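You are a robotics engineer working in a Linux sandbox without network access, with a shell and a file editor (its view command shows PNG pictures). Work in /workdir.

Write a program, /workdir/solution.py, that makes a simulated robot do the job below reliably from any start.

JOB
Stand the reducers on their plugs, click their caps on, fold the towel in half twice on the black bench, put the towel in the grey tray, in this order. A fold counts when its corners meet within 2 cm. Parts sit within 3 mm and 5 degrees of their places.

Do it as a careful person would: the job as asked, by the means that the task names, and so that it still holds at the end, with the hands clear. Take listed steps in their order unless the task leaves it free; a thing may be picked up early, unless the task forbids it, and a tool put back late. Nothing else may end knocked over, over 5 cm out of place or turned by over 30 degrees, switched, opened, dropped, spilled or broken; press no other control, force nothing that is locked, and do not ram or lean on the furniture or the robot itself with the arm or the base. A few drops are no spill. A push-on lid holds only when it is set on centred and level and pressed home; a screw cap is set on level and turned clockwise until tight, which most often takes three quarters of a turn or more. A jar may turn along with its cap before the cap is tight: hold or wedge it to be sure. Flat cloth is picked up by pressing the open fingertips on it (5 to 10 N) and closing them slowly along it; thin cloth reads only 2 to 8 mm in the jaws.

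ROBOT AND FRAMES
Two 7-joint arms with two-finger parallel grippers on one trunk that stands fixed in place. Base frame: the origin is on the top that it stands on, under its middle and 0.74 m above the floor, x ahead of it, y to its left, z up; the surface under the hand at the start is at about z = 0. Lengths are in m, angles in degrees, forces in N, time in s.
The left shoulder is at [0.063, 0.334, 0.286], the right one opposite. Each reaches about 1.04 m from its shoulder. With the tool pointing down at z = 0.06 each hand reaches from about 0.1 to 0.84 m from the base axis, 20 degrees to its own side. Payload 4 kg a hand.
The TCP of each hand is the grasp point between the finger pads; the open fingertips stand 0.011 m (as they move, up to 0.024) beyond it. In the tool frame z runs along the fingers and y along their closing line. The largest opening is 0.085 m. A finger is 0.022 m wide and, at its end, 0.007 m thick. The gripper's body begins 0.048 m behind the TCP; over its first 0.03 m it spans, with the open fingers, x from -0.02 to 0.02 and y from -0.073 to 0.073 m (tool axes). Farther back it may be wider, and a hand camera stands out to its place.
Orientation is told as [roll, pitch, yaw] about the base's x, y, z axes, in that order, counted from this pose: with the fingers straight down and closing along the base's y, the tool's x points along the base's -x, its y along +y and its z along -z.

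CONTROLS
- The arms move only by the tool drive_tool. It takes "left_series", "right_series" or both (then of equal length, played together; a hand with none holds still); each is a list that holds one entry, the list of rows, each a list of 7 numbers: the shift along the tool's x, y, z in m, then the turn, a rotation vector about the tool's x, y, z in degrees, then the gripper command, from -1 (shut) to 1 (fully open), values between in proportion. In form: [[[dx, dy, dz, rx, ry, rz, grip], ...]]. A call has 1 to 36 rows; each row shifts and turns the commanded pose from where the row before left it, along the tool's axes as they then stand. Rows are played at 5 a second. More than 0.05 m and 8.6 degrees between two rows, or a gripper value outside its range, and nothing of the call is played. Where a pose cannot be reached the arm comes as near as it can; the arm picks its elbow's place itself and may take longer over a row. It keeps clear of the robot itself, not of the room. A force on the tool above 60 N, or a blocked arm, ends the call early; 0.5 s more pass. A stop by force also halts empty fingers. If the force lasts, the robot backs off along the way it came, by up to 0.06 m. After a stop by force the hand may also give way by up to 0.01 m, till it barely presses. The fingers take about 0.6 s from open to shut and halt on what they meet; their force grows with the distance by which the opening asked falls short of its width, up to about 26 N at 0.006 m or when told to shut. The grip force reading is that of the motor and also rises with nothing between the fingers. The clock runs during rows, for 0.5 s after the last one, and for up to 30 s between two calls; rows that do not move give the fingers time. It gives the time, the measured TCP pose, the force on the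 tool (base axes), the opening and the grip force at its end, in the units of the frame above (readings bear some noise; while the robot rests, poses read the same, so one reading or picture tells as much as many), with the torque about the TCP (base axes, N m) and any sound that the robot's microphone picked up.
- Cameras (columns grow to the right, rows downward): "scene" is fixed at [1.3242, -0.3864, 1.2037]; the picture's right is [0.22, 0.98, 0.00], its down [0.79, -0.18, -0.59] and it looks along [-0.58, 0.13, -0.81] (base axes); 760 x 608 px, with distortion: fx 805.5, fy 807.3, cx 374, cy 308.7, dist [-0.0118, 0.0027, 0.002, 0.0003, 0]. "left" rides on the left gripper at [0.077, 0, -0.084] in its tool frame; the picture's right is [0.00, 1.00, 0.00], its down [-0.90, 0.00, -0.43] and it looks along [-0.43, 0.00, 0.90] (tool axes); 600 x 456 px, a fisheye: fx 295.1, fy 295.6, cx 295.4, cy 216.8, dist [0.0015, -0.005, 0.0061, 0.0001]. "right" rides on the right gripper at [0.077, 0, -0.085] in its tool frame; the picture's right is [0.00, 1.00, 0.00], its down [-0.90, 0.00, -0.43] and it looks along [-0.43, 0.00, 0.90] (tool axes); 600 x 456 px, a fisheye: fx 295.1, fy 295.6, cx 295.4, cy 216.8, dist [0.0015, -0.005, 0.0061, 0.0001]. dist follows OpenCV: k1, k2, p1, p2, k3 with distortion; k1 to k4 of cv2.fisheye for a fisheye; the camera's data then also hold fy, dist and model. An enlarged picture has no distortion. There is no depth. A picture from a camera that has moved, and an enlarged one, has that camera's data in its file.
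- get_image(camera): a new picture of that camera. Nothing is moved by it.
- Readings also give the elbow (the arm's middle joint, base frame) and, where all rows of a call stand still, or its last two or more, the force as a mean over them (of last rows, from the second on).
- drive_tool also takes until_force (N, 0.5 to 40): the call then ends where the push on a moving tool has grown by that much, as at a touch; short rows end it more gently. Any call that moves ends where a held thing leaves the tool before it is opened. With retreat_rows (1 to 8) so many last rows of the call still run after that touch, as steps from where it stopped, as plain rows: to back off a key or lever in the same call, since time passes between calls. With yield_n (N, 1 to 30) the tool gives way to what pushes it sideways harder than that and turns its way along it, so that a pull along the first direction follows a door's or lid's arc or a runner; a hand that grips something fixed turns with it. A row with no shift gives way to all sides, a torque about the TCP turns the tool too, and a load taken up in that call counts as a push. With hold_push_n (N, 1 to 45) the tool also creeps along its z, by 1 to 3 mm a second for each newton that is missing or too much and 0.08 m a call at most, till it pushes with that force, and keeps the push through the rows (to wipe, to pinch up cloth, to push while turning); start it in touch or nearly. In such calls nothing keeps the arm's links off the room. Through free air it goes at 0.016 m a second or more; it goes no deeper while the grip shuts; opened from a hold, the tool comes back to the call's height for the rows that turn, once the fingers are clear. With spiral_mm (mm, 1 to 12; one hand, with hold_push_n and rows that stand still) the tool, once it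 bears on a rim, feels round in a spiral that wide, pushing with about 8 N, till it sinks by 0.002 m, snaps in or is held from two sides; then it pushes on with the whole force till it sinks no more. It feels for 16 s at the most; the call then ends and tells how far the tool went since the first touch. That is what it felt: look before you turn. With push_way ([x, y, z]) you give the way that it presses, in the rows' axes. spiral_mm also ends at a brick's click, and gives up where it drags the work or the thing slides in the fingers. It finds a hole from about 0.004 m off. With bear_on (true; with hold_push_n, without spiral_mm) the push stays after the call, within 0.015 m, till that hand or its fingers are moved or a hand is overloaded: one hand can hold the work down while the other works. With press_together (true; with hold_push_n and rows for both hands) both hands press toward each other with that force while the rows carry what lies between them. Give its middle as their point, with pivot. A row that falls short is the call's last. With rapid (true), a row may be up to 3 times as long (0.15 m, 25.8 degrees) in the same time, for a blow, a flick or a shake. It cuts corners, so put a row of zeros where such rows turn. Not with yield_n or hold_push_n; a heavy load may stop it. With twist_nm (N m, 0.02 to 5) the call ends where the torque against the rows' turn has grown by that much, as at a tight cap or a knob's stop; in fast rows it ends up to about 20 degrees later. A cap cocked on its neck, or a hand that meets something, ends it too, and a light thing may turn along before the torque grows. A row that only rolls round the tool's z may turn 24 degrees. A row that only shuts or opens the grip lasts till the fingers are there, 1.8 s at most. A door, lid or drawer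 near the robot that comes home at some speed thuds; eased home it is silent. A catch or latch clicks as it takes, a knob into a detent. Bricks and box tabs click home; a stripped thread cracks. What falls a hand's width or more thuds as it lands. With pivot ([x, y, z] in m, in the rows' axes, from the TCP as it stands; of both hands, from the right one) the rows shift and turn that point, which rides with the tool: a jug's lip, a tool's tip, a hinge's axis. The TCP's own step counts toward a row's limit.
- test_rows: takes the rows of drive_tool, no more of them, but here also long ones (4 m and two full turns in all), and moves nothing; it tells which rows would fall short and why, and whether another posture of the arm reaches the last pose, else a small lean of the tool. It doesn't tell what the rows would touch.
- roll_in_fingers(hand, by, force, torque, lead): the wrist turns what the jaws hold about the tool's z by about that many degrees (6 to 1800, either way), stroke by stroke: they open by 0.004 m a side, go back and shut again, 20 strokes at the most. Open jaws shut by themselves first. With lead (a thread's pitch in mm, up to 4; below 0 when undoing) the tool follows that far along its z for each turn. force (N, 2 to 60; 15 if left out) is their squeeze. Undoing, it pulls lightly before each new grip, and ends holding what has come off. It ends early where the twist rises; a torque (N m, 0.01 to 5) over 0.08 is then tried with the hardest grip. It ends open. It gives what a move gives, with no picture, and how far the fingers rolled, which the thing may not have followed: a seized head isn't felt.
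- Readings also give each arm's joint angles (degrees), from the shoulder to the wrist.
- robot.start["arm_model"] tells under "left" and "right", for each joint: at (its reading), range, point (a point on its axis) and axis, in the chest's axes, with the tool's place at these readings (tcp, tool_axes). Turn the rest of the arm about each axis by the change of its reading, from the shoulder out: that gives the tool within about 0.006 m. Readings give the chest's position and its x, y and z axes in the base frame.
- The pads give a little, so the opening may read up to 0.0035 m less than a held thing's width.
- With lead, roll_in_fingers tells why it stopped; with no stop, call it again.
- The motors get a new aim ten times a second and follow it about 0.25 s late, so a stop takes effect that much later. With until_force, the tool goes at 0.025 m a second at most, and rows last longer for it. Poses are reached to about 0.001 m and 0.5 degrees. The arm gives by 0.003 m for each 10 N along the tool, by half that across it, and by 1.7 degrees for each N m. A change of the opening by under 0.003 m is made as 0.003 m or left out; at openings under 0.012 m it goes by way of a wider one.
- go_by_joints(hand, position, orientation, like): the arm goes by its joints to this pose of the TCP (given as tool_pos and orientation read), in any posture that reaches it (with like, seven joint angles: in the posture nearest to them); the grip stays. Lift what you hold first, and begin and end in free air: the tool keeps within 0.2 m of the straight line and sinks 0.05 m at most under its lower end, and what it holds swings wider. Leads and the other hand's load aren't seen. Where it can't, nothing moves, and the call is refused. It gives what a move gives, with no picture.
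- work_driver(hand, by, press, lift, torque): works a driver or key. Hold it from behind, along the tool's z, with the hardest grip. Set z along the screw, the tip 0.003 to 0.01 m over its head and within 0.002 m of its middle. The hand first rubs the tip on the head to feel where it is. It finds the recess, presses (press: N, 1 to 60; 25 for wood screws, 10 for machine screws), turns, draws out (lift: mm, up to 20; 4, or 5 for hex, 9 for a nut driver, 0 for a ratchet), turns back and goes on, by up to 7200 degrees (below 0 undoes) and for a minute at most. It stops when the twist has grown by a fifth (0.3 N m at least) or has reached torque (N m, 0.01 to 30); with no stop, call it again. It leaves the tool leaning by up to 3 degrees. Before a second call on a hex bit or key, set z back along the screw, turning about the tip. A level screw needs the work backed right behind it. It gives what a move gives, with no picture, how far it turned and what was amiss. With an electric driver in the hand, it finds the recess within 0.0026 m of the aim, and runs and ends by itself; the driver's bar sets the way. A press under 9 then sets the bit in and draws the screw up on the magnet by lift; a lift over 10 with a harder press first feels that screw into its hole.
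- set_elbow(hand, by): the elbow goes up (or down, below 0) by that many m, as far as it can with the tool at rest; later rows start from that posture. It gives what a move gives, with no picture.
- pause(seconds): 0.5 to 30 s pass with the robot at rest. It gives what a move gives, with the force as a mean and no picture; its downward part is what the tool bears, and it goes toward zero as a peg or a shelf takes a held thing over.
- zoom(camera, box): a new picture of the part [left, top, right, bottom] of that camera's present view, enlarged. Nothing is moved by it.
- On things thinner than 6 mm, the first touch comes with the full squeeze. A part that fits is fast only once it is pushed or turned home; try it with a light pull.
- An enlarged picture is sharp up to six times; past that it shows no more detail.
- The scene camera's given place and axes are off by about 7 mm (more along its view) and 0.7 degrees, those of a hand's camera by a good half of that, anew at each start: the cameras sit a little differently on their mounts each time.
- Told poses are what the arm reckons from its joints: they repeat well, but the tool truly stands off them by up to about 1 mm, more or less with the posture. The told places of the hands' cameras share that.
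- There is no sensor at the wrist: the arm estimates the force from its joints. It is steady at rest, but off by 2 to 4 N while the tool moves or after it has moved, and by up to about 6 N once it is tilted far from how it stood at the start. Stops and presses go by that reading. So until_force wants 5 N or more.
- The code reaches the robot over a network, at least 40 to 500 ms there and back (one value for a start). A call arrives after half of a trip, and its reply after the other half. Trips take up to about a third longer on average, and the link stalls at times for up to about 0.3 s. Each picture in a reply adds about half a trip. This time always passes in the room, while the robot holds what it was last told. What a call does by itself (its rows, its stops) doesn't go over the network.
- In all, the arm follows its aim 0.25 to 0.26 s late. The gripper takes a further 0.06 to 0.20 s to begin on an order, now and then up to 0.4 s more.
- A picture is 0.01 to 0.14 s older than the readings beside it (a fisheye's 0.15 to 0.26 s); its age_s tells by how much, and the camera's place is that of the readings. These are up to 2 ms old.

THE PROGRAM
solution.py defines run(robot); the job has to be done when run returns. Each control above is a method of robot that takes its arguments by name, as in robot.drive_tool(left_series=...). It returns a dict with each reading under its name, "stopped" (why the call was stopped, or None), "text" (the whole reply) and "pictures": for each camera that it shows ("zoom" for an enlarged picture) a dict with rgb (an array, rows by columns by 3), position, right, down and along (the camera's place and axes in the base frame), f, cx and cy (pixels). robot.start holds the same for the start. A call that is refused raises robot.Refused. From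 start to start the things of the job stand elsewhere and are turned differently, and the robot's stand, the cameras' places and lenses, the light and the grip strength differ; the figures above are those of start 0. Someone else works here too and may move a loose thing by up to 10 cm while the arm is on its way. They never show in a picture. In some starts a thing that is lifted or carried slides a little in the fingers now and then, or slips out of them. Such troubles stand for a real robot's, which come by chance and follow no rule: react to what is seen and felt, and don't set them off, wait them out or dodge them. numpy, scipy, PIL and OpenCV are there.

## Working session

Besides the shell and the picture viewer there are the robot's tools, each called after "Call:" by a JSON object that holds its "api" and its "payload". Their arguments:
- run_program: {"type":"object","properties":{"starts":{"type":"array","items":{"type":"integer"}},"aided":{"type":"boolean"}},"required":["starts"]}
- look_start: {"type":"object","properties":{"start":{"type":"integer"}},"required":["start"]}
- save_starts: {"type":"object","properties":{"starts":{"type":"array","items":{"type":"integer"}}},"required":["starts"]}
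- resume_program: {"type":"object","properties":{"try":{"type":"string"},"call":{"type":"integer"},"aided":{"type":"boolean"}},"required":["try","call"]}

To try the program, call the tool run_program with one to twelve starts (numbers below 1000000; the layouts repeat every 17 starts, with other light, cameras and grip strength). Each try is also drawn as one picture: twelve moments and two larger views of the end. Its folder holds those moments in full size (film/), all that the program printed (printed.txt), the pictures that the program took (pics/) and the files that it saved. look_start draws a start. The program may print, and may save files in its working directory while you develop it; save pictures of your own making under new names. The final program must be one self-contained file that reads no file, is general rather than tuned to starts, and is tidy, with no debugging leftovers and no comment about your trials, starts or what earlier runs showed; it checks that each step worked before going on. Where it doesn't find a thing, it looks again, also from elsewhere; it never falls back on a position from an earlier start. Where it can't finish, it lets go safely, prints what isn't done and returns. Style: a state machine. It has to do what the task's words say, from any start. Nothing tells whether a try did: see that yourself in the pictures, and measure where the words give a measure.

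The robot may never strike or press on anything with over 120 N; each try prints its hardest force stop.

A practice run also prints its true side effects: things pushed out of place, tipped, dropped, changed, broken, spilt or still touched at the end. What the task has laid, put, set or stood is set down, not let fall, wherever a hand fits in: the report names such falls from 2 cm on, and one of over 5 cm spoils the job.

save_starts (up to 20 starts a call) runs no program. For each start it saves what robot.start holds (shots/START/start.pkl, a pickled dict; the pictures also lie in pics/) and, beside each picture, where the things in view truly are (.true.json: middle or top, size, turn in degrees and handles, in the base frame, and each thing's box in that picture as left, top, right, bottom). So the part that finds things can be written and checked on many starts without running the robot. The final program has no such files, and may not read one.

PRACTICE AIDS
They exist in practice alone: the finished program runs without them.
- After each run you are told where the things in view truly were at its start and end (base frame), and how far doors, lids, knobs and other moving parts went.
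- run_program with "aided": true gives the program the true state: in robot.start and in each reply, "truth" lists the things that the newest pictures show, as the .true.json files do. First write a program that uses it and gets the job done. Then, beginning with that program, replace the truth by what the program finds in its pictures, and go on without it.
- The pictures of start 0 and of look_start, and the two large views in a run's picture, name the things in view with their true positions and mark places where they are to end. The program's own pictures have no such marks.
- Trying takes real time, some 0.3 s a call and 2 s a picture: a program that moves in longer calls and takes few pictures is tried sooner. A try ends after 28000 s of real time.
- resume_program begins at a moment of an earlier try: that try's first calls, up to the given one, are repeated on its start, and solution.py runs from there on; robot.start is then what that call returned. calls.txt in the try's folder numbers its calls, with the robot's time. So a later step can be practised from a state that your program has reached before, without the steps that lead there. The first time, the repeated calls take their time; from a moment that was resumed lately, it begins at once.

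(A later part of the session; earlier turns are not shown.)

View /workdir/view/t.png

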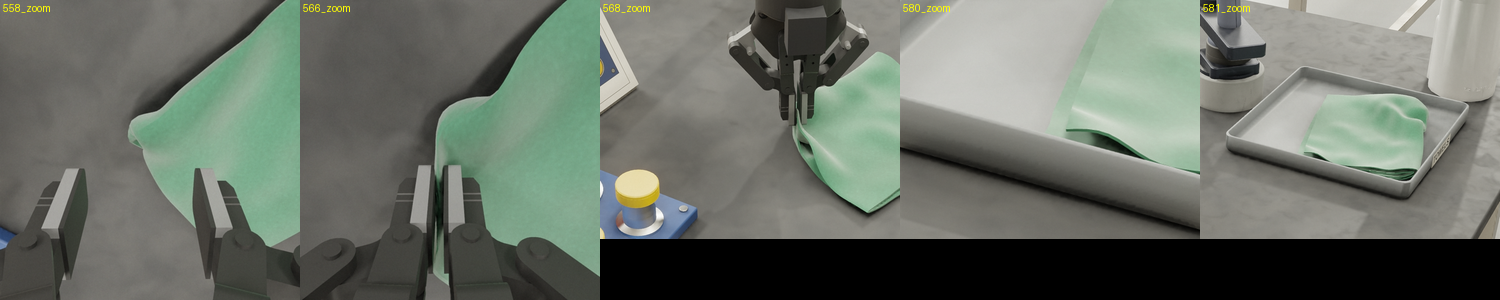

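```bash
cd /workdir/dev/src; cat 00_head.py 05_dbg.py 30_body.py
```

```text
"""Fits reducers and dust caps on their plate, then folds the towel twice and lays it in the tray.

Lengths are in metres, angles in degrees and places in the robot's base frame. A pose of a hand is
[x, y, z, yaw, lean, side]: the TCP, its turn about the vertical, and its tilt about the closing
line (lean) and across it (side).
"""
import itertools
from dataclasses import dataclass, field

import cv2
import numpy as np
from scipy import ndimage
from scipy.optimize import least_squares, minimize
from scipy.spatial.transform import Rotation

HANDS = ("left", "right")
UP = np.array([0.0, 0.0, 1.0])
TOOL_DOWN = np.diag([-1.0, 1.0, -1.0])
OPEN = 0.085
CAMERA_PLACE = np.array([0.077, 0.0, -0.085])


class Trouble(Exception):
    """A step has not worked; the state machine decides how to go on."""


# ---------------------------------------------------------------- geometry

def fellow(hand):
    return HANDS[1 - HANDS.index(hand)]


def norm(v):
    return np.linalg.norm(v, axis=-1)


def unit(v):
    v = np.asarray(v, float)
    return v / np.maximum(norm(v), 1e-9)[..., None]


def heading(degrees):
    angle = np.radians(degrees)
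    return np.stack([np.cos(angle), np.sin(angle)], -1)


def bearing(v):
    v = np.asarray(v, float)
    return np.degrees(np.arctan2(v[..., 1], v[..., 0]))


def across(v):
    """The plane vector turned by a quarter turn to the left."""
    v = np.asarray(v, float)
    return np.stack([-v[..., 1], v[..., 0]], -1)


def wrap(degrees):
    return (degrees + 180.0) % 360.0 - 180.0


def at_height(xy, z):
    xy = np.asarray(xy, float)[..., :2]
    return np.concatenate([xy, np.broadcast_to(z, xy.shape[:-1])[..., None]], -1)


def grid(*axes):
    return np.stack(np.meshgrid(*axes, indexing="ij"), -1)


def ring(count):
    return heading(np.arange(count) * 360.0 / count)


def tool_axes(pose):
    """The tool's axes, as columns, of one pose or an array of them."""
    pose = np.asarray(pose, float)
    flat = pose.reshape(-1, 6)
    turn = Rotation.from_rotvec(flat[:, 3:4] * UP, degrees=True).as_matrix()
    tilt = Rotation.from_rotvec(flat[:, [5, 4, 3]] * [1, 1, 0], degrees=True).as_matrix()
    return (turn @ TOOL_DOWN @ tilt).reshape(pose.shape[:-1] + (3, 3))


def tool_angles(axes):
    """Yaw, lean and side of a tool with these axes."""
    whole = Rotation.from_matrix(TOOL_DOWN @ axes)
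    quat = whole.as_quat()
    twist = 2 * np.arctan2(quat[2], quat[3])
    side, lean, _ = (Rotation.from_rotvec(-twist * UP) * whole).as_rotvec(degrees=True)
    return np.array([wrap(-np.degrees(twist)), lean, side])


def shifted(pose, by):
    pose = np.array(pose, float)
    pose[..., :np.shape(by)[-1]] += by
    return pose


def advanced(pose, by):
    """The pose moved along its own fingers."""
    pose = np.array(pose, float)
    pose[..., :3] += by * tool_axes(pose)[..., 2]
    return pose


def raised(pose, z):
    pose = np.array(pose, float)
    pose[..., 2] = z
    return pose


def tip_reach(width):
    """How far the fingertips stand beyond the TCP at this opening."""
    return np.interp(width, [0, 0.018, 0.035, 0.046, 0.055, 0.07, 0.085],
                     [0.0239, 0.0242, 0.0232, 0.0217, 0.02, 0.0162, 0.0106])


def dbg(*args):
    def fmt(a):
        if isinstance(a, (list, tuple)): return '[' + ' '.join(fmt(b) for b in a) + ']'
        if isinstance(a, np.ndarray): return fmt(a.tolist()) if a.ndim else fmt(a.item())
        if isinstance(a, (float, np.floating)): return ('%.3f' if abs(a) < 1 else '%.1f') % a
        return str(a)
    with open('dbg.txt', 'a') as f: f.write(' '.join(fmt(a) for a in args) + '\n')




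import time as _time
_T0 = _time.time()
def dbg_clock(): return _time.time() - _T0
def dbg_cloth(body, what, camera='scene'):
    r = body.robot.get_image(camera=camera)
    t = [x for x in r.get('truth', []) if x['name'] == 'towel']
    if not t: return
    t = t[0]; c = _C[0] = np.array(t['own_corners'])
    dbg('    [%s]' % what, c, 'sides', norm(c - np.roll(c, -1, 0)), 'diag', norm(c[:2] - c[2:]), 'open', t.get('lies_open'), 'top', t.get('top_z'), 'MAX %.0f %.0f' % (1e3 * norm(c[:, None] - c).max(), 1e3 * norm(c[:, None, :2] - c[:, :2]).max()))
_N = [0]
def dbg_outline(outline):
    _N[0] += 1
    view = outline.view; plan = Plan.around(outline.middle, 0.28, 0.001)
    im = np.ascontiguousarray(np.uint8(np.dstack(plan.lay(view, 0.003, *np.moveaxis(view.rgb, -1, 0)))))
    px = lambda p: np.int32(np.round(plan.cell(p)[..., ::-1]))
    for p, h in zip(px(outline.points[::2]), outline.hidden[::2]): im[np.clip(p[1], 0, 559), np.clip(p[0], 0, 559)] = (255, 0, 0) if h else (255, 255, 0)
    tips = outline.tips()
    for t in tips: cv2.line(im, tuple(px(t.place)), tuple(px(t.place + 0.027 * t.inward)), (255, 0, 255))
    im = np.ascontiguousarray(im[::-1, ::-1])
    for t in tips: cv2.putText(im, '%.1f' % t.flaw, tuple(559 - px(t.place - 0.018 * t.inward) + [-12, 5]), 0, 0.55, (255, 255, 255), 1)
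    for k, c in enumerate(_C[0] if _C[0] is not None else []): cv2.circle(im, tuple(559 - px(c)), 3, (255, 0, 0), -1)
    cv2.imwrite('outline_%02d.png' % _N[0], im[..., ::-1])
    dbg('  outline', _N[0], 'area %.3f' % (outline.area / 0.115), 'hidden', int(outline.hidden.sum()), [(t.place, t.flaw) for t in tips[:6]])
_C = [None]
# ---------------------------------------------------------------- the robot

class Body:
    """The robot's arms, grippers and cameras."""

    def __init__(self, robot):
        self.robot = robot
        self.reading = robot.start
        self.sounds = ""
        self.opening = {hand: OPEN for hand in HANDS}
        self.mounts = {camera: np.zeros(6) for camera in ("scene",) + HANDS}
        self.shoulder, self.wrist_sense = {}, {}
        for hand in HANDS:
            model = robot.start["arm_model"][hand]
            points = np.array(model["point"])
            self.shoulder[hand] = points[1] + robot.start["chest position"]
            self.wrist_sense[hand] = np.sign(np.dot(model["axis"][6], np.array(model["tool_axes"])[2]))
            self.upper_arm, self.forearm = norm(points[3] - points[1]), norm(points[5] - points[3])
            self.hand_length = norm(points[5] - model["tcp"])
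        self.tilts = self._least_tilts()

    def _least_tilts(self):
        """For each distance from the shoulder and height, in cm, the least outward tilt at which the fingertips get there."""
        tilts = np.arange(-56.0, 57.0, 2.0)
        spots = grid(np.arange(0.0, 1.05, 0.01), np.arange(0.0, 0.6, 0.01), tilts)
        poses = np.zeros(spots.shape[:-1] + (6,))
        poses[..., [0, 2, 4]], poses[..., 3] = spots, 180.0
        poses[..., :3] += at_height(self.shoulder["left"], 0.0) - tool_axes(poses[0, 0])[..., 2] * tip_reach(0.0)
        return tilts[np.argmin(np.abs(tilts) + 3000 * np.maximum(0.016 - self.arm("left", poses)[2], 0), -1)]

    def tilt(self, hand, tips):
        """The least outward tilt at which the hand's fingertips get to these points."""
        cells = 100 * np.stack([norm(tips[..., :2] - self.shoulder[hand][:2]), tips[..., 2]])
        return ndimage.map_coordinates(self.tilts, cells.reshape(2, -1), order=1, mode="nearest").reshape(tips.shape[:-1])

    def holding_poses(self, hand, tips, yaws):
        """Poses that put the shut fingertips at these points, as upright as the arm allows."""
        tips = np.asarray(tips, float)
        off_middle = heading(yaws - self.middle_yaw(hand, tips))
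        tilt = self.tilt(hand, tips)[..., None] * off_middle * [1, -1]
        poses = np.concatenate([tips, np.broadcast_to(yaws, tips.shape[:-1])[..., None], tilt], -1)
        return advanced(poses, -tip_reach(0.0))

    def tips(self, hand):
        """Where the shut fingertips are."""
        return self.place(hand) + self.axes(hand)[:, 2] * tip_reach(0.0)

    def place(self, hand):
        return np.array(self.reading[f"{hand}_tool_pos"], float)

    def axes(self, hand):
        return Rotation.from_euler("xyz", self.reading[f"{hand}_orientation"], degrees=True).as_matrix() @ TOOL_DOWN

    def width(self, hand):
        return self.reading[f"{hand}_width"]

    def force(self, hand):
        return np.array(self.reading[f"{hand}_force"], float)

    def pose(self, hand):
        """The measured pose; its yaw counts whole turns as the last joint does."""
        pose = np.r_[self.place(hand), tool_angles(self.axes(hand))]
        wound = self.middle_yaw(hand, pose) - self.wrist_sense[hand] * self.reading[f"{hand}_joint angles"][6]
        pose[3] = wound + wrap(pose[3] - wound)
        return pose

    def middle_yaw(self, hand, place):
        """The yaw at which the last joint is in the middle of its range."""
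        return bearing(np.asarray(place)[..., :2] - self.shoulder[hand][:2]) + 180.0

    def arm(self, hand, poses):
        """Wrist and elbow for these poses, and the room in metres that is left to the arm's limits."""
        along = tool_axes(poses)[..., 2]
        wrist = poses[..., :3] - self.hand_length * along
        span = wrist - self.shoulder[hand]
        length = np.clip(norm(span), 0.15, self.upper_arm + self.forearm - 1e-4)
        ahead = (length ** 2 + self.upper_arm ** 2 - self.forearm ** 2) / (2 * length)
        aside = unit(UP - unit(span) * unit(span)[..., 2:])
        elbow = self.shoulder[hand] + unit(span) * ahead[..., None] + aside * np.sqrt(self.upper_arm ** 2 - ahead ** 2)[..., None]
        bend = np.degrees(np.arccos(np.clip(np.sum(unit(wrist - elbow) * along, -1), -1, 1)))
        wound = np.abs(poses[..., 3] - self.middle_yaw(hand, poses))
        limits = [self.upper_arm + self.forearm - 0.012 - norm(span), norm(span) - 0.255, norm(span[..., :2]) - 0.15,
                  (112 - bend) * 0.003, (bend - 12) * 0.003, (182 - wound) * 0.002]
        return wrist, elbow, np.min(limits, 0)

    def view(self, camera, picture=None):
        """A new picture of that camera, or one that was taken with the present readings."""
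        picture = picture or self.robot.get_image(camera=camera)["pictures"][camera]
        tool = (self.place(camera), self.axes(camera), self.width(camera)) if camera in HANDS else None
        return View(picture, camera, tool).mount(self.mounts[camera])

    def rows(self, tracks, openings):
        rows = []
        for before, after, opening in zip(tracks[:-1], tracks[1:], openings):
            axes = tool_axes(before)
            turn = Rotation.from_matrix(axes.T @ tool_axes(after)).as_rotvec(degrees=True)
            grip = np.clip(2 * opening / OPEN - 1, -1, 1)
            rows.append([float(v) for v in (*((after[:3] - before[:3]) @ axes), *turn, grip)])
        return rows

    def move(self, paths, speed=0.2, openings=None, rest=1, least=1, **options):
        """Drive each hand through its poses, leg by leg and together, then stand still for some rows.

        Openings are reached gradually over the first leg. Returns why the call was stopped, if it was.
        """
        paths = {hand: np.atleast_2d(np.array(path, float)) for hand, path in paths.items()}
        tracks = {hand: [self.pose(hand)] for hand in paths}
        grips = {hand: [] for hand in paths}
        for leg in range(len(next(iter(paths.values())))):
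            steps = {hand: paths[hand][leg] - tracks[hand][-1] for hand in paths}
            count = max(max(norm(step[:3]) / (0.2 * speed), norm(step[3:]) / 8.0) for step in steps.values())
            count = max(int(np.ceil(count - 1e-6)), least)
            for hand, step in steps.items():
                wanted = (openings or {}).get(hand, self.opening[hand])
                tracks[hand] += list(tracks[hand][-1] + np.outer(np.arange(1, count + 1) / count, step))
                grips[hand] += list(np.linspace(self.opening[hand], wanted, count + 1)[1:])
                self.opening[hand] = wanted
        rows = {hand: self.rows(track + track[-1:] * rest, grips[hand] + grips[hand][-1:] * rest) for hand, track in tracks.items()}
        return self.play(rows, **options)

    def reaches(self, paths):
        """Whether the arms can go through these poses from where they are."""
        series = {f"{hand}_series": [self.rows([self.pose(hand), *path], [self.opening[hand]] * len(path))] for hand, path in paths.items()}
        try:
            return "every row is in reach" in self.robot.test_rows(**series)["text"]
        except self.robot.Refused:
            return False

    def play(self, rows, **options):
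        for first in range(0, len(next(iter(rows.values()))), 36):
            self.reading = self.robot.drive_tool(**{f"{hand}_series": [part[first:first + 36]] for hand, part in rows.items()}, **options)
            self.sounds += f" {self.reading.get('heard') or ''}"
            if self.reading["stopped"]:
                break
        return self.reading["stopped"]

    def stay(self, hands, rows=1, **options):
        return self.move({hand: self.pose(hand) for hand in hands}, rest=rows - 1, **options)

    def grip(self, openings, rows=1, **options):
        """Bring the fingers to these openings over so many rows, with the hands at rest."""
        return self.move({hand: self.pose(hand) for hand in openings}, openings=openings, least=rows, **options)

    def settle(self, hand, pose):
        """Go to a pose close by, and take out what the arm falls short of it."""
        for _ in range(3):
            miss = pose - self.pose(hand)
            if norm(miss[:2]) < 0.0004 and abs(miss[2]) < 0.001 and norm(miss[3:]) < 0.5:
                break
            self.move({hand: pose}, speed=0.08)

    def lift(self, hand, by, speed=0.12):
        return self.move({hand: shifted(self.pose(hand), [0, 0, by])}, speed=speed)

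    def lower(self, hand, z, force, speed=0.02):
        """Go straight down to this height; True if the hand met something on the way."""
        return bool(self.move({hand: raised(self.pose(hand), z)}, speed=speed, until_force=force))

    def push_down(self, hand, force, rows, **options):
        """Bear down with this force, wherever the fingers point."""
        return self.stay([hand], rows, hold_push_n=force, push_way=[float(v) for v in -self.axes(hand)[2]], **options)

    def elbow_up(self, hand):
        short = self.arm(hand, self.pose(hand))[1][2] - self.reading[f"{hand}_elbow"][2]
        if short > 0.025:
            self.reading = self.robot.set_elbow(hand=hand, by=float(short))


def hand_balls(width):
    """Balls [x, y, z, radius], in the tool's frame, that cover a hand at this opening."""
    gap, tip = width / 2, tip_reach(width)
    finger = [(-0.007, gap + 0.004, tip - 0.005, 0.005), (0.007, gap + 0.004, tip - 0.005, 0.005),
              (-0.005, gap + 0.007, tip - 0.022, 0.009), (0.005, gap + 0.007, tip - 0.022, 0.009),
              (0.0, gap + 0.016, tip - 0.046, 0.017), (0.0, gap / 2 + 0.034, -0.068, 0.021)]
    trunk = [(0.0, 0.0, z, 0.046) for z in (-0.1, -0.15, -0.2, -0.25, -0.31)]
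    fittings = [(0.086, 0.0, -0.097, 0.026), (0.056, 0.0, -0.115, 0.02), (0.055, 0.0, -0.19, 0.045), (-0.038, 0.0, -0.105, 0.026)]
    return np.array(finger + [(x, -y, z, r) for x, y, z, r in finger] + trunk + fittings)


class Room:
    """What the hands have to keep clear of, and the choice of poses and ways among it."""

    def __init__(self, body):
        self.body = body
        self.plate = self.leaflet = self.tray = self.brink = None
        self.posts = np.zeros((0, 4))
        self.wariness = 0.02

    def balls(self, hand, poses, width):
        """Middles and radii of balls over the hand, then over the arm, and the room to the arm's limits."""
        local = hand_balls(width)
        middles = poses[..., None, :3] + np.einsum("...ij,kj->...ki", tool_axes(poses), local[:, :3])
        wrist, elbow, room = self.body.arm(hand, poses)
        shares = np.linspace(0.2, 1.0, 5)[:, None]
        shoulder = self.body.shoulder[hand]
        limbs = [wrist[..., None, :] + shares * (elbow - wrist)[..., None, :], shoulder + shares * (elbow - shoulder)[..., None, :]]
        return np.concatenate([middles] + limbs, -2), np.r_[local[:, 3], np.full(10, 0.05)], room

    def gaps(self, hand, poses, width, posts=None, other=None):
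        """For each pose, the least gap between the arm and things, and the room to the arm's limits.

        Posts are upright cylinders [x, y, radius, top]; other is the pose of the other hand.
        """
        poses = np.asarray(poses, float)
        middles, radii, room = self.balls(hand, poses, width)
        own = [(*self.body.shoulder[h][:2], 0.06, 0.36) for h in HANDS] + [(0.0, 0.0, 0.06, 0.16), (-0.01, 0.0, 0.035, 1.0)]
        posts = np.concatenate([self.posts if posts is None else np.reshape(posts, (-1, 4)), own])
        near = middles[..., :-10, None, :]
        beside = np.maximum(norm(near[..., :2] - posts[:, :2]) - posts[:, 2], 0.0)
        gap = (np.hypot(beside, np.maximum(near[..., 2] - posts[:, 3], 0.0)).min(-1) - radii[:-10]).min(-1)
        gap = np.minimum(gap, (middles[..., 4:, 2] - radii[4:])[..., radii[4:] > 0.015].min(-1))
        if self.leaflet is not None:
            gap = np.minimum(gap, (self.to_leaflet(middles) - radii).min(-1) - 0.008)
        if self.tray is not None:
            beside = np.abs(np.abs(in_frame(self.tray, middles)).max(-1) - TRAY_HALF)
            gap = np.minimum(gap, (np.hypot(beside, np.maximum(middles[..., 2] - TRAY_RIM, 0.0)) - radii).min(-1))
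        other = self.body.pose(fellow(hand)) if other is None else np.asarray(other)
        others, other_radii, _ = self.balls(fellow(hand), other, self.body.opening[fellow(hand)])
        apart = norm(middles[..., :, None, :] - others[..., None, :, :]) - radii[:, None] - other_radii - 0.01
        apart[..., -10:, :] -= self.wariness
        apart[..., :-10, -10:] -= self.wariness
        from_mast = norm(middles[..., -10:, :2] - own[-1][:2]).min(-1) - 0.1
        return np.minimum(np.minimum(gap, from_mast), apart.min((-1, -2))), room

    def to_leaflet(self, points):
        local = in_frame(self.leaflet, points)
        depth, height = local[..., 1] + LEAFLET_HALF[1], points[..., 2]
        slope = unit(LEAFLET_SLOPE)
        front = height * -slope[0] - depth * slope[1]
        over = -depth * slope[0] + height * slope[1] - norm(LEAFLET_SLOPE)
        section = np.where((front > 0) & (over > 0), np.hypot(front, over),
                           np.max([front, height - LEAFLET_SLOPE[1], depth - 2 * LEAFLET_HALF[1]], 0))
        return np.hypot(np.maximum(section, 0.0), np.maximum(np.abs(local[..., 0]) - LEAFLET_HALF[0], 0.0))

    def clearance(self, places, overhang=0.0):
        """How far these places of the bench are from the things that stay on it, and from its edges."""
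        def outside(pose, half):
            beyond = np.abs(in_frame(pose, places)) - half
            return norm(np.maximum(beyond, 0.0)) + np.minimum(beyond.max(-1), 0.0)

        feet = [*(self.body.shoulder[hand][:2] for hand in HANDS), np.zeros(2)]
        gaps = [norm(places - foot) - 0.055 for foot in feet]
        gaps += [outside(pose, half) for pose, half in ((self.plate, PLATE_HALF), (self.leaflet, LEAFLET_HALF), (self.tray, TRAY_HALF)) if pose is not None]
        if self.brink is not None:
            depth = in_frame(self.brink, places)[..., 1]
            gaps += [depth + overhang, BENCH_DEPTH - depth]
        return np.min(gaps, 0)

    def in_sight(self, view, place):
        """Whether the camera sees this place of the bench, and not the leaflet in front of it."""
        return self.leaflet is None or self.to_leaflet(np.linspace(at_height(place, 0.02), view.place, 80)).min() > 0.004

    def strain(self, hand, poses, width, posts=None, other=None, rise=0.06):
        """How awkward it is to work at each pose and to rise from it; 100 and more where it can't be done."""
        poses = np.asarray(poses, float)
        gap, room = np.minimum(self.gaps(hand, poses, width, posts, other),
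                               self.gaps(hand, shifted(poses, [0, 0, rise]), width, posts, other))
        wound = np.abs(poses[..., 3] - self.body.middle_yaw(hand, poses))
        return (600 * np.maximum(0.014 - gap, 0) + 30 * np.maximum(0.04 - gap, 0) + 60 * np.maximum(0.025 - room, 0)
                + (wound / 110) ** 2 + (wound / 145) ** 8 + 100 * (gap < 0.001) + (room < 0) * (100 - 1000 * room))

    def way(self, hand, goal, height, width):
        """Poses that lead from where the hand is to the goal: up, across and down."""
        start = self.body.pose(hand)
        aside = across(unit(goal[:2] - start[:2]))
        best = None
        for extra, bow in sorted(itertools.product((0.0, 0.05, 0.12, 0.24), (0.0, -0.08, 0.08, -0.18, 0.18)), key=lambda c: c[0] + abs(c[1])):
            first, last = (raised(pose, max(pose[2], height + extra)) for pose in (start, goal))
            path = [first, shifted((first + last) / 2, bow * aside), last, goal]
            legs = np.concatenate([np.linspace(a, b, 8) for a, b in zip(path[:2], path[1:3])])
            gap, room = self.gaps(hand, legs, width)
            slack = min(gap.min() - min(0.02, gap[0], gap[-1]), room.min() - min(0.0, room[0]))
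            if best is None or slack > best[0]:
                best = slack, path
            if slack > -0.001:
                break
        return [pose for before, pose in zip([start] + best[1], best[1]) if norm(pose - before) > 0.002] or [goal]

    def travel(self, hand, goal, height, opening=None, speed=0.24):
        """Take the hand to the goal, crossing at this height at least."""
        body = self.body
        opening = body.opening[hand] if opening is None else opening
        for _ in range(3):
            path = self.way(hand, goal, height, max(opening, body.width(hand)))
            stopped = body.move({hand: path}, speed=speed, openings={hand: opening}, rest=2)
            miss = body.pose(hand) - goal
            if norm(miss[:3]) < 0.006 and norm(miss[3:]) < 3.0:
                return
            if stopped and "left the tool" in stopped:
                raise Trouble("the load has left the fingers")
            dbg('  short', hand, miss, stopped, body.reading['text'][:300])
            body.elbow_up(hand)
            for stuck in (fellow(hand), hand):
                if stuck == hand or body.width(stuck) > 0.02:
                    self.ease(stuck)
        raise Trouble(f"the {hand} hand doesn't get to its place")

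    def ease(self, hand):
        """Take a hand out of a tight spot, by short steps toward more room."""
        body = self.body
        for _ in range(5):
            steps = shifted(np.tile(body.pose(hand), (18, 1)), 0.04 * grid([-1, 0, 1], [-1, 0, 1], [0, 0.6]).reshape(-1, 3))
            slack = np.minimum(*self.gaps(hand, steps, body.width(hand)))
            stay = 8
            better = [k for k in np.argsort(-slack)[:8] if slack[k] > slack[stay] + 0.002]
            step = next((k for k in better if body.reaches({hand: steps[k:k + 1]})), None) if slack[stay] < 0.04 else None
            dbg('  ease', hand, slack[stay], step)
            if step is None:
                return
            body.move({hand: steps[step]}, speed=0.1)

    def look_pose(self, hand, target, height, turn=0.0):
        """An easy pose, about this much turned from the wrist's middle, whose camera looks at the target."""
        yaws = self.body.middle_yaw(hand, target) + turn + np.arange(-45.0, 46.0, 15.0)
        options = grid(yaws, np.arange(-30.0, 41.0, 10.0), [0.0, 0.04, 0.08]).reshape(-1, 3)
        poses = np.c_[np.tile(at_height(target, height), (len(options), 1)), options[:, :2], np.zeros(len(options))]
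        poses[:, :2] -= heading(options[:, 0] + 180) * (0.1 * height - 0.03) + unit(target[:2] - self.body.shoulder[hand][:2]) * options[:, 2:]
        strain = self.strain(hand, poses, OPEN, rise=0.0) + np.abs(options[:, 1]) / 10 + 20 * options[:, 2] + np.abs(options[:, 0] - yaws[3]) / 20
        return poses[strain.argmin()]

    def look(self, hand, target, height, turn=0.0):
        self.travel(hand, self.look_pose(hand, target, height, turn), height, OPEN)
        return self.body.view(hand)

    def look_over(self, hand, places):
        """A picture from the lowest easy pose at which the open fingers hide none of these places."""
        middle = (places.min(0) + places.max(0)) / 2
        options = grid(np.arange(-105.0, 106.0, 15.0), [0.0, -10.0, 10.0, 20.0, 30.0], np.arange(0.18, 0.52, 0.03), np.arange(-0.3, 0.2, 0.02))
        turn, lean, height, ahead = options.reshape(-1, 4).T
        yaw = self.body.middle_yaw(hand, middle) + turn
        poses = np.c_[middle - ahead[:, None] * heading(yaw), height, yaw, lean, 0 * lean]
        local = (at_height(places, 0.0) - poses[:, None, :3]) @ tool_axes(poses) - CAMERA_PLACE
        back = bearing(local[..., [2, 0]] * [1, -1])
        side = np.degrees(np.arcsin(np.abs(unit(local)[..., 1])))
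        unseen = np.maximum(np.max([-14 - back, back - 32, side - 48], (0, 2)), 0.0)
        costs = 30 * height + np.abs(lean) / 8 + 1.5 * unseen + np.abs(back.mean(1) - 9) / 10
        best = np.inf, None
        for some in np.array_split(np.argsort(costs)[:2400], 24):
            if costs[some[0]] < best[0]:
                total = costs[some] + self.strain(hand, poses[some], OPEN, rise=0.0)
                best = min(best, (total.min(), some[total.argmin()]))
        self.travel(hand, poses[best[1]], 0.18, OPEN)
        return self.body.view(hand)

    def park_pose(self, hand):
        """A pose out of the way, to the hand's own side."""
        place = self.body.shoulder[hand][:2] + (0.31 * heading(5.0) if hand == "left" else 0.42 * heading(-30.0))
        return np.r_[place, 0.34, self.body.middle_yaw(hand, place), 0.0, 0.0]

    def park(self, hand):
        if norm(self.body.place(hand) - self.park_pose(hand)[:3]) > 0.01:
            self.travel(hand, self.park_pose(hand), 0.2, OPEN)
```

```bash
cd /workdir/dev/src; cat 50_towel.py 25_cloth.py
```

```text
# ---------------------------------------------------------------- working the towel

SIDES = {"left": 1.0, "right": -1.0}
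BACK_TO_BACK = {"left": 180.0, "right": 0.0}
CLOSE = 0.2
BITE = 0.033
HELD_WIDTH = 0.0004
NIP_OPENING = 0.034


@dataclass
class Pinch:
    """Where the fingertips gather cloth, the direction in which they close, and their opening before and after.

    The hand drifts by so much along that direction while they close.
    """
    place: np.ndarray
    closing: float
    opening: float = 0.044
    gathered: float = 0.013
    level: float = 0.002
    force: float = 6.0
    drift: float = 0.0
    rise: float = 0.005

    @classmethod
    def at_tip(cls, tip):
        """One finger stays put on the cloth while the other sweeps the tip against it."""
        thick = tip.flaw > 1.5
        return cls(tip.place + (BITE - 0.022) * tip.inward, bearing(tip.inward), gathered=0.012 * thick, level=0.006, drift=0.022 - 0.006 * thick)

    @property
    def end(self):
        return self.place + self.drift * heading(self.closing)


@dataclass
class Drape:
    """Cloth between two hands: their gap, and its corners once it is laid, ahead of and beside their middle."""
    gap: float
    corners: np.ndarray
    to_fold: bool = False

    @classmethod
    def of(cls, gap, hang, lead, front, back, to_fold=False):
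        return cls(gap, np.array([[-hang, -back / 2], [lead, -front / 2], [lead, front / 2], [-hang, back / 2]]), to_fold)

    @property
    def hang(self):
        return -self.corners[0, 0]


def border(corners, count=6):
    """Points along the sides of a polygon, and its middle."""
    return np.concatenate([*np.linspace(corners, np.roll(corners, -1, 0), count, endpoint=False), [corners.mean(0)]])


def fold_pinches(corners, insets=(0.011, 0.011), **how):
    """The pinches at the middles of a rectangle's long sides, by which it is lifted to fold it."""
    corners = long_side_first(corners)
    middles = (corners[[0, 2]] + corners[[1, 3]]) / 2
    line = unit(middles[1] - middles[0])
    return [Pinch(middles[0] + insets[0] * line, bearing(line) + 90, **how), Pinch(middles[1] - insets[1] * line, bearing(line) + 90, **how)]


class Cloth:
    """Takes, carries and lays cloth with one hand or two."""

    def __init__(self, body, room):
        self.body, self.room = body, room
        self.hands = []
        self.turns = {}
        self.under_way = False
        between = np.arange(*sorted(in_frame(room.brink, thing)[0] for thing in (room.plate, room.tray)), 0.015)
        places = on_bench(room.brink, grid(between, np.arange(0.015, 0.5, 0.015)).reshape(-1, 2))
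        self.places = places[room.clearance(places) > 0.01]
        widest = between[room.clearance(on_bench(room.brink, grid(between, [0.26])[:, 0])).argmax()]
        self.home = np.r_[on_bench(room.brink, [widest, 0.13]), wrap(room.brink[2])]

    # ------------------------------------------------------------ planning

    def pinch_poses(self, hand, pinch, other, yaws=None):
        """The easiest pose for the pinch at each yaw, by default with the camera to either side, and its strain."""
        middle = self.body.middle_yaw(hand, pinch.place)
        options = grid(yaws or middle + (pinch.closing - 90 - middle) % 180 + [-180, 0], np.arange(-36.0, 37.0, 4.0))
        heights = pinch.level + 0.011 * np.sin(np.radians(np.abs(options[..., 1])))
        poses = np.concatenate([at_height(np.broadcast_to(pinch.place, options.shape), heights), options, 0 * options[..., :1]], -1)
        poses = advanced(poses, -tip_reach(pinch.opening))
        strains = self.room.strain(hand, poses, pinch.opening, other=other) + np.abs(options[..., 1]) / 4
        lifted = self.body.holding_poses(hand, np.tile(at_height(pinch.place, 0.16), (len(options), 1)), options[:, 0, 0])
        strains += 1500 * np.maximum(0.005 - self.room.gaps(hand, lifted, 0.0, other=other)[0], 0.0)[:, None]
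        return [(row[strain.argmin()], strain.min()) for row, strain in zip(poses, strains)]

    def pair_options(self, pinches):
        """The ways to make two pinches at once, the easiest first: strain, and for each hand its pinch and pose."""
        room, found = self.room, []
        for shared in (dict(zip(HANDS, pinches)), dict(zip(HANDS, pinches[::-1]))):
            line = shared["left"].place - shared["right"].place
            angle, width = self.pair_angle(line), shared["left"].opening
            choices = [self.pinch_poses(hand, shared[hand], room.park_pose(fellow(hand)), [angle + BACK_TO_BACK[hand]] if norm(line) < CLOSE else None)
                       for hand in HANDS]
            for (left, left_strain), (right, right_strain) in itertools.product(*choices):
                poses = {"left": left, "right": right}
                gap = room.gaps("left", np.array([left, shifted(left, [0, 0, 0.06]), shifted(left, [0, 0, 0.12])]), width,
                                other=np.array([right, right, shifted(right, [0, 0, 0.12])]))[0].min()
                crowded = max(min(room.gaps("left", left, width, other=room.park_pose("right"))[0], 0.02) - gap, 0.0)
                strain = left_strain + right_strain + 400 * crowded + 100 * (gap < 0) + ((angle - self.home[2]) / 70) ** 4
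                for hand in HANDS:
                    strain += ((poses[hand][3] + self.home[2] - angle - self.body.middle_yaw(hand, self.home)) / 150) ** 8
                found.append((strain, shared, poses))
        return sorted(found, key=lambda option: option[0])

    def rough_strain(self, left, right):
        """A quick guess at the strain of pinching at these places."""
        strain, angle = 0.0, self.pair_angle(left - right)
        for hand, places in zip(HANDS, (left, right)):
            wound = (angle + BACK_TO_BACK[hand] - self.body.middle_yaw(hand, places)) * (norm(left - right) < CLOSE)
            strain += np.abs(self.body.tilt(hand, at_height(places, 0.05))) / 4 + (wound / 145) ** 8 + 100 * (np.abs(wound) > 190)
        return strain + ((angle - self.home[2]) / 70) ** 4

    def pair_angle(self, line):
        """The direction of a line from the right hand to the left, within half a turn of the bench's edge."""
        return self.home[2] + wrap(bearing(line) - self.home[2])

    def turns_of(self, poses):
        """Each hand's yaw against the line between the hands."""
        tips = {hand: advanced(poses[hand], tip_reach(0.0)) for hand in HANDS}
        return {hand: poses[hand][3] - self.pair_angle(tips["left"] - tips["right"]) for hand in HANDS}

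    def pair_tips(self, spans, hand):
        """A hand's fingertips for spans, which are [x, y, z, angle, gap] of the line between the two hands."""
        return at_height(spans[..., :2] + SIDES[hand] * spans[..., 4:] / 2 * heading(spans[..., 3]), spans[..., 2])

    def pair_poses(self, spans, turns):
        return {hand: self.body.holding_poses(hand, self.pair_tips(spans, hand), spans[..., 3] + turns[hand]) for hand in HANDS}

    def lay_spans(self, ends, sense, drape, drag):
        """The spans of lays that end at these [x, y, way]; sense is 1 where the left hand is to the right of the way."""
        hang = drape.hang
        steps = np.array([(hang + drag + 0.02, hang + 0.03), (hang + drag - 0.03, hang - 0.02), (0.02 + drag / 2, 0.03), (0.0, 0.008)])
        spans = np.zeros((len(ends), len(steps), 5))
        spans[..., :2] = on_bench(ends[:, None], steps[:, :1] * [-1, 0])
        spans[..., 2], spans[..., 3], spans[..., 4] = steps[:, 1], ends[:, 2:] - 90 * sense, drape.gap
        return spans

    def edge_spans(self, ends, slant, drape):
        """The spans of lays that draw the hanging cloth in over the bench's front edge, at first with this slant to it."""
        spans = self.lay_spans(ends, 1, drape, 0.0)
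        way = (ends[:, 2] + self.home[2] + 90 + slant) / 2
        depth = in_frame(self.room.brink, ends)[:, 1] + 0.04 + drape.gap / 2 * abs(np.sin(np.radians(slant)))
        spans[:, :2, :2] = (ends[:, :2] - heading(way) * (depth / np.sin(np.radians(way - self.home[2])))[:, None])[:, None]
        spans[:, :2, 3] = self.home[2] + slant
        spans[:, 1:3, 2] = 0.012
        return spans

    def lay_costs(self, ends, spans, drape, turns):
        """A quick guess at the strain of these lays, and of the pinches that follow them."""
        body, room = self.body, self.room
        cost = 3 * norm(ends[:, :2] - self.home[:2])
        for hand in HANDS:
            tips = self.pair_tips(spans, hand)
            wound = np.abs(spans[..., 3] + turns[hand] - body.middle_yaw(hand, tips)).max(1)
            balls, radii, _ = room.balls(hand, body.holding_poses(hand, tips[:, -1], spans[:, -1, 3] + turns[hand]), 0.03)
            crowded = np.maximum(0.03 - (room.to_leaflet(balls) - radii).min(1), 0)
            cramped = sum(np.maximum(0.19 - norm(tips[:, -1, :2] - foot[:2]), 0) for foot in body.shoulder.values())
            cost += (np.abs(body.tilt(hand, tips)).max(1) / 25) ** 3 + (wound / 140) ** 8 + 400 * crowded + 100 * cramped
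        if drape.to_fold:
            first, second = (on_bench(ends, pinch.place) for pinch in fold_pinches(drape.corners))
            cost += np.minimum(self.rough_strain(first, second), self.rough_strain(second, first)) / 2
        return cost

    def roomy_ends(self, way, drape):
        """Ends [x, y, way] of lays that leave room round the cloth, and a cost for the lack of it."""
        ends = np.c_[self.places, np.full(len(self.places), way)]
        clear = self.room.clearance(on_bench(ends[:, None], border(drape.corners))).min(1)
        roomy = np.argsort(norm(ends[:, :2] - self.home[:2]) - 20 * np.minimum(clear, 0.04))[:200]
        return ends[roomy], 60 * np.maximum(0.05 - clear[roomy], 0) + 400 * np.maximum(0.015 - clear[roomy], 0)

    def plan_lay(self, drape, turns, sense, drag=0.04):
        """The strain, the end [x, y, way] and the spans of the easiest lay from above."""
        swept = np.linspace(drape.corners[0], drape.corners[3], 6) - [drag + 0.02, 0]
        lays = []
        for turn in np.arange(-90.0, 91.0, 7.5):
            ends, cost = self.roomy_ends(self.home[2] + turn + 90 * sense, drape)
            behind = self.room.clearance(on_bench(ends[:, None], swept), overhang=0.03).min(1)
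            lays.append((cost + 150 * np.maximum(0.01 - behind, 0) + (turn / 80) ** 2, ends, self.lay_spans(ends, sense, drape, drag)))
        return self.easiest(lays, drape, turns)

    def plan_edge_lay(self, drape, turns):
        """The strain, the end [x, y, way] and the spans of the easiest lay over the bench's front edge."""
        lays = []
        for slant, turn in itertools.product((0.0, -8.0, 8.0, -16.0), (0.0, -20.0, 10.0, 20.0, 30.0) if drape.to_fold else (0.0,)):
            ends, cost = self.roomy_ends(self.home[2] + slant + turn + 90, drape)
            spans = self.edge_spans(ends, slant, drape)
            swept = np.linspace(spans[:, 1], spans[:, -1], 5, axis=1)
            swept[..., 4] = 2 * drape.corners[2, 1]
            beside = np.min([self.room.clearance(self.pair_tips(swept, hand)[..., :2], overhang=1.0).min(1) for hand in HANDS], 0)
            lays.append((cost + 300 * np.maximum(0.025 - beside, 0) + (slant / 10) ** 2 + (turn / 25) ** 2, ends, spans))
        return self.easiest(lays, drape, turns)

    def easiest(self, lays, drape, turns):
        """The best of these sets of lays, each given as costs, ends and spans."""
        found, best = [], None
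        for cost, ends, spans in lays:
            cost = cost + self.lay_costs(ends, spans, drape, turns)
            found.append((cost.min(), ends[cost.argmin()], spans[cost.argmin()]))
        for cost, end, spans in sorted(found, key=lambda lay: lay[0])[:12]:
            if best and best[0] < cost:
                break
            cost += self.span_strain(np.r_[spans, [spans[1:3].mean(0), shifted(spans[-1], [0, 0, 0.12])]], turns)
            if drape.to_fold:
                cost += self.pair_options(fold_pinches(on_bench(end, drape.corners), (0.01, 0.024)))[0][0] / 2
            if best is None or cost < best[0]:
                best = cost, end, spans
        return best

    def span_strain(self, spans, turns):
        """How near the arms come to things, to each other and to their limits at these spans."""
        poses, strain = self.pair_poses(spans, turns), 0.0
        for hand in HANDS:
            gap, slack = (each.min() for each in self.room.gaps(hand, poses[hand], 0.03, other=poses[fellow(hand)]))
            strain += 400 * max(0.015 - gap, 0) + 400 * max(-slack, 0) + 50 * (min(gap, slack) < 0)
        return strain

    # ------------------------------------------------------------ doing

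    def held_by(self):
        return [hand for hand in self.hands if self.body.width(hand) > HELD_WIDTH]

    def check_hold(self):
        if self.held_by() != self.hands:
            raise Trouble("the towel has slipped out of the fingers")

    def hover(self, pinches, poses):
        for hand in sorted(poses, reverse=True):
            self.room.travel(hand, shifted(poses[hand], [0, 0, 0.07]), 0.13, pinches[hand].opening)

    def pinch(self, pinches, poses):
        """Gather cloth under the fingertips, squeeze it and lift it a little; returns the hands that have it."""
        body, force = self.body, min(pinches[hand].force for hand in poses)
        body.move({hand: shifted(pose, [0, 0, 0.018]) for hand, pose in poses.items()}, speed=0.15)
        body.move(poses, speed=0.06)
        body.stay(poses, 4, hold_push_n=force)
        dbg('  pressed', *[x for h in poses for x in (h[0], body.pose(h), body.force(h))])
        body.move({hand: shifted(body.pose(hand), pinches[hand].end - pinches[hand].place) for hand in poses},
                  openings={hand: pinches[hand].gathered for hand in poses}, least=max(5, int(max(pinches[hand].opening for hand in poses) / 0.009)), hold_push_n=force, rest=0)
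        if any(pinches[hand].gathered for hand in poses):
            body.move({hand: shifted(body.pose(hand), [0, 0, pinches[hand].rise]) for hand in poses}, rest=0)
            body.grip({hand: 0.0 for hand in poses}, rest=0)
        body.move({hand: shifted(body.pose(hand), [0, 0, 0.012]) for hand in poses}, speed=0.1, rest=0)
        got = [hand for hand in poses if body.width(hand) > HELD_WIDTH]
        dbg('  pinched', got, [body.width(h) * 1e3 for h in poses])
        self.note_grip(got)
        return got

    def note_grip(self, hands):
        self.hands = [hand for hand in HANDS if hand in self.hands + hands]
        if len(self.hands) == 2:
            self.turns = self.turns_of({hand: self.body.pose(hand) for hand in HANDS})

    def nip(self, hand, place, yaw):
        """Shut the fingers on a ridge of cloth, just over the bench and leaning clear of the other hand; returns their width."""
        body, leans = self.body, np.arange(-34.0, 35.0, 2.0)
        tips = np.c_[at_height(np.tile(place, (len(leans), 1)), 0.004 + 0.011 * np.sin(np.radians(np.abs(leans)))), np.full(len(leans), yaw), leans, 0 * leans]
        gap, slack = self.room.gaps(hand, advanced(tips, -tip_reach(0.0)), NIP_OPENING)
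        tips = tips[np.argmin(np.abs(leans) + 4000 * np.maximum(0.002 - np.minimum(gap, slack), 0.0))]
        pose, now = advanced(tips, -tip_reach(NIP_OPENING)), body.pose(hand)
        if body.opening[hand] < 0.02:
            body.grip({hand: NIP_OPENING}, rest=0)
            path = [shifted(now, [0, 0, 0.008]), shifted(pose, [0, 0, 0.008]), pose]
        else:
            path = [shifted(pose, [*(0.4 * (now - pose)[:2]), 0.055]), shifted(pose, [0, 0, 0.04]), pose]
        body.move({hand: path}, openings={hand: NIP_OPENING}, speed=0.1, rest=0)
        body.move({hand: advanced(tips, -tip_reach(0.0))}, openings={hand: 0.0}, least=5)
        dbg('  nipped', body.pose(hand), body.width(hand) * 1e3, body.reading['stopped'])
        dbg_cloth(body, 'nip')
        return body.width(hand)

    def span(self):
        left, right = (self.body.tips(hand) for hand in HANDS)
        return np.r_[(left + right) / 2, self.pair_angle(left - right), norm((left - right)[:2])]

    def track(self, spans, step):
        """Spans that lead in even steps from the present one through these."""
        track = [self.span()]
        for span in spans:
            change = span - track[-1]
            length = norm(change[:3]) + abs(np.radians(change[3]) * span[4] / 2) + abs(change[4]) / 2
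            track += list(np.linspace(track[-1], span, 1 + max(1, int(np.ceil(length / step))))[1:])
        return np.array(track[1:])

    def carry(self, spans, speed, **options):
        """Take the line between the two hands through these spans."""
        stopped = self.body.move(self.pair_poses(self.track(spans, 0.2 * speed), self.turns), speed=1.5 * speed, **options)
        miss = self.span() - spans[-1]
        dbg('  carried', self.span(), 'miss', miss * [1e3, 1e3, 1e3, 1, 1e3], [self.body.width(h) * 1e3 for h in HANDS], stopped)
        self.check_hold()
        if norm(miss[:3]) > 0.02:
            raise Trouble("the arms don't get where the towel is to go")

    def draw(self, hand, tips, yaws, speed=0.12):
        """Take one hand's fingertips through these points, at these yaws."""
        track, self.under_way = [np.r_[self.body.tips(hand), self.body.pose(hand)[3]]], True
        for goal in np.c_[tips, yaws]:
            length = max(norm(goal[:3] - track[-1][:3]) / (0.2 * speed), abs(goal[3] - track[-1][3]) / 7, 1)
            track += list(np.linspace(track[-1], goal, 1 + int(np.ceil(length)))[1:])
        track = np.array(track[1:])
        stopped = self.body.move({hand: self.body.holding_poses(hand, track[:, :3], track[:, 3])}, speed=1.5 * speed)
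        dbg('  drawn', self.body.pose(hand), 'miss', (self.body.tips(hand) - track[-1, :3]) * 1e3, self.body.width(hand) * 1e3, stopped)
        self.check_hold()
        if norm(self.body.tips(hand) - track[-1, :3]) > 0.02:
            raise Trouble("the arm doesn't get where the towel is to go")

    def hang(self, hand, tips, yaw):
        """Lift the cloth with one hand to this point, by a way that the arm can go."""
        body = self.body
        now, goal = np.r_[body.tips(hand), body.pose(hand)[3]], np.r_[tips, yaw]
        ways = []
        for shift, rise, turn in itertools.product((0.5, 0.2, 0.0, 0.8), (0.62, 0.3, 0.0), (1.0, 0.0)):
            between = now + [shift, shift, rise, turn] * (goal - now)
            track = np.r_[np.linspace(now, between, 7)[1:], np.linspace(between, goal, 7)[1:]]
            poses = body.holding_poses(hand, track[:, :3], track[:, 3])
            slack = np.minimum(*self.room.gaps(hand, poses, 0.03))
            ways.append((400 * np.maximum(0.015 - slack, 0).mean() + abs(shift - 0.5) - rise - turn / 2, between, poses))
        ways.sort(key=lambda way: way[0])
        between = next((way for way in ways[:8] if body.reaches({hand: way[2]})), ways[0])[1]
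        self.draw(hand, [between[:3], tips], [between[3], yaw], speed=0.15)

    def lay(self, spans, speed):
        """Lift the cloth until it hangs, take it to the first of these spans, and lay it along the others."""
        span, first, ways, self.under_way = self.span(), spans[0], [], True
        for shift, turn, rise in itertools.product((0.0, 0.35, 0.7), (0.0, 0.5, 1.0), (0.8, 0.4)):
            between = span + [shift, shift, rise, turn, 1.0] * (first - span)
            ways.append((self.span_strain(self.track([between, first], 0.06), self.turns) + 2 * shift + turn + 4 * (0.8 - rise), between))
        ways = [between for _, between in sorted(ways, key=lambda way: way[0])]
        between = next((way for way in ways[:8] if self.body.reaches(self.pair_poses(self.track([way, first], 0.06)[:36], self.turns))), ways[0])
        dbg('  via', between, [k for k, way in enumerate(ways) if way is between])
        self.carry([between, first], 0.14, rest=4)
        dbg_cloth(self.body, 'hang')
        self.carry(spans[1:], speed)
        self.under_way = False
        dbg_cloth(self.body, 'laid')

    def release(self, hands, opening=0.03):
        body, self.hands = self.body, [hand for hand in self.hands if hand not in hands]
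        body.grip({hand: opening for hand in hands})
        body.move({hand: [shifted(body.pose(hand), [0, 0, rise]) for rise in (0.03, 0.1)] for hand in hands}, speed=0.14, rest=0)
# ---------------------------------------------------------------- the towel's outline

@dataclass
class Tip:
    """A point at which the towel's outline turns; its flaw is small where it looks like a flat corner."""
    place: np.ndarray
    inward: np.ndarray
    flaw: float


def fit_line(points):
    """A point and the direction of the line through these points."""
    line = cv2.fitLine(np.float32(points) * 1000, cv2.DIST_HUBER, 1.0, 0.01, 0.01).ravel().astype(float)
    return line[2:] / 1000, line[:2] * np.sign(line[:2] @ (points[-1] - points[0]))


def crossing(first, second):
    (a, along_a), (b, along_b) = first, second
    slant = along_a @ across(along_b)
    return a + along_a * ((b - a) @ across(along_b)) / (slant if abs(slant) > 0.05 else 0.05)


def long_side_first(corners):
    sides = norm(np.roll(corners, -1, 0) - corners)
    return np.roll(corners, -int(sides[1::2].sum() > sides[::2].sum()), 0)


class Outline:
    """The towel as a picture shows it from above: points round it, counterclockwise and one STEP apart."""
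    STEP = 0.002

    def __init__(self, view, points, hidden):
        self.view, self.points, self.hidden = view, points, hidden
        self.area = cv2.contourArea(np.float32(points))
        self.middle = (points.min(0) + points.max(0)) / 2

    @classmethod
    def find(cls, view, level=0.003):
        green = view.colours["green"]
        excess = cv2.GaussianBlur((green * (view.bright + 15)).astype(np.float32), (0, 0), 0.5)
        share = excess / np.maximum(cv2.dilate(excess, np.ones((5, 5), np.uint8)), 4.0)
        plan = Plan((-0.15, -0.95), (1.0, 0.45), 0.001)
        green, share, clear = plan.lay(view, level, green, share, view.clear)
        cloth = cv2.morphologyEx(np.uint8((green > 0.045) & (share > 0.45) & (clear > 0.99)), cv2.MORPH_CLOSE, np.ones((5, 5), np.uint8))
        labels, count = ndimage.label(cloth)
        sure = np.bincount(labels[green > 0.12], minlength=count + 2)[1:]
        if sure.max() * plan.step ** 2 < 0.002:
            return None
        border = max(cv2.findContours(np.uint8(labels == 1 + sure.argmax()), cv2.RETR_EXTERNAL, cv2.CHAIN_APPROX_NONE)[0], key=len)
        border = ndimage.gaussian_filter1d(plan.place(border[:, 0, ::-1]), 1.5, axis=0, mode="wrap")
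        if cv2.contourArea(np.float32(border), oriented=True) < 0:
            border = border[::-1]
        length = np.r_[0, np.cumsum(norm(np.diff(border, axis=0)))]
        points = np.stack([np.interp(np.arange(0, length[-1], cls.STEP), length, axis) for axis in border.T], -1)
        return cls(view, points, plan.read(cv2.erode(clear, np.ones((9, 9), np.uint8)), points) < 0.99)

    def stretch(self, index, near, far):
        """The points from near to far along the outline from this one; backward where these are negative."""
        steps = np.arange(round(abs(near) / self.STEP), round(abs(far) / self.STEP) + 1)
        return self.points[(index + int(np.sign(far)) * steps) % len(self.points)]

    def covers(self, places):
        """How far inside the outline these places lie."""
        border = np.float32(self.points * 1000)
        return np.array([cv2.pointPolygonTest(border, (1000 * x, 1000 * y), True) for x, y in np.reshape(places, (-1, 2))]) / 1000

    def tips(self):
        """The outline's tips, the most corner-like first."""
        span = int(0.024 / self.STEP)
        ahead, behind = (unit(np.roll(self.points, shift, 0) - self.points) for shift in (-span, span))
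        angle = (bearing(behind) - bearing(ahead)) % 360
        tips = []
        for index in np.flatnonzero((angle < 140) & (angle <= ndimage.minimum_filter1d(angle, 2 * span, mode="wrap")) & ~self.hidden):
            sides = [self.stretch(index, 0.008, far) for far in (0.05, -0.05)]
            lines = [fit_line(side) for side in sides]
            bent = max(np.abs((side - point) @ across(along)).max() for side, (point, along) in zip(sides, lines))
            square = abs((bearing(lines[1][1]) - bearing(lines[0][1])) % 360 - 90)
            blunt = norm(crossing(*lines) - self.points[index])
            flaw = square / 15 + bent / 0.004 + max(blunt - 0.003, 0) / 0.006
            tips.append(Tip(self.points[index], unit(ahead[index] + behind[index]), float(flaw)))
        return sorted(tips, key=lambda tip: tip.flaw)

    def quadrangle(self):
        """The corners of the quadrangle that the outline follows, with a long side first, and how far its sides stray from it."""
        corners = cv2.boxPoints(cv2.minAreaRect(np.float32(self.points * 1000))).astype(float) / 1000
        for _ in range(2):
            ends = np.sort(norm(self.points - corners[:, None]).argmin(1))
            lengths = (np.roll(ends, -1) - ends) % len(self.points) * self.STEP
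            sides = [self.stretch(end, min(0.026, length / 3), max(length - 0.026, 2 * length / 3, self.STEP)) for end, length in zip(ends, lengths)]
            lines = [fit_line(side) for side in sides]
            corners = np.array([crossing(lines[k - 1], lines[k]) for k in range(4)])
        stray = max(np.abs((side - point) @ across(along)).max() for side, (point, along) in zip(sides, lines))
        return long_side_first(corners), stray
```

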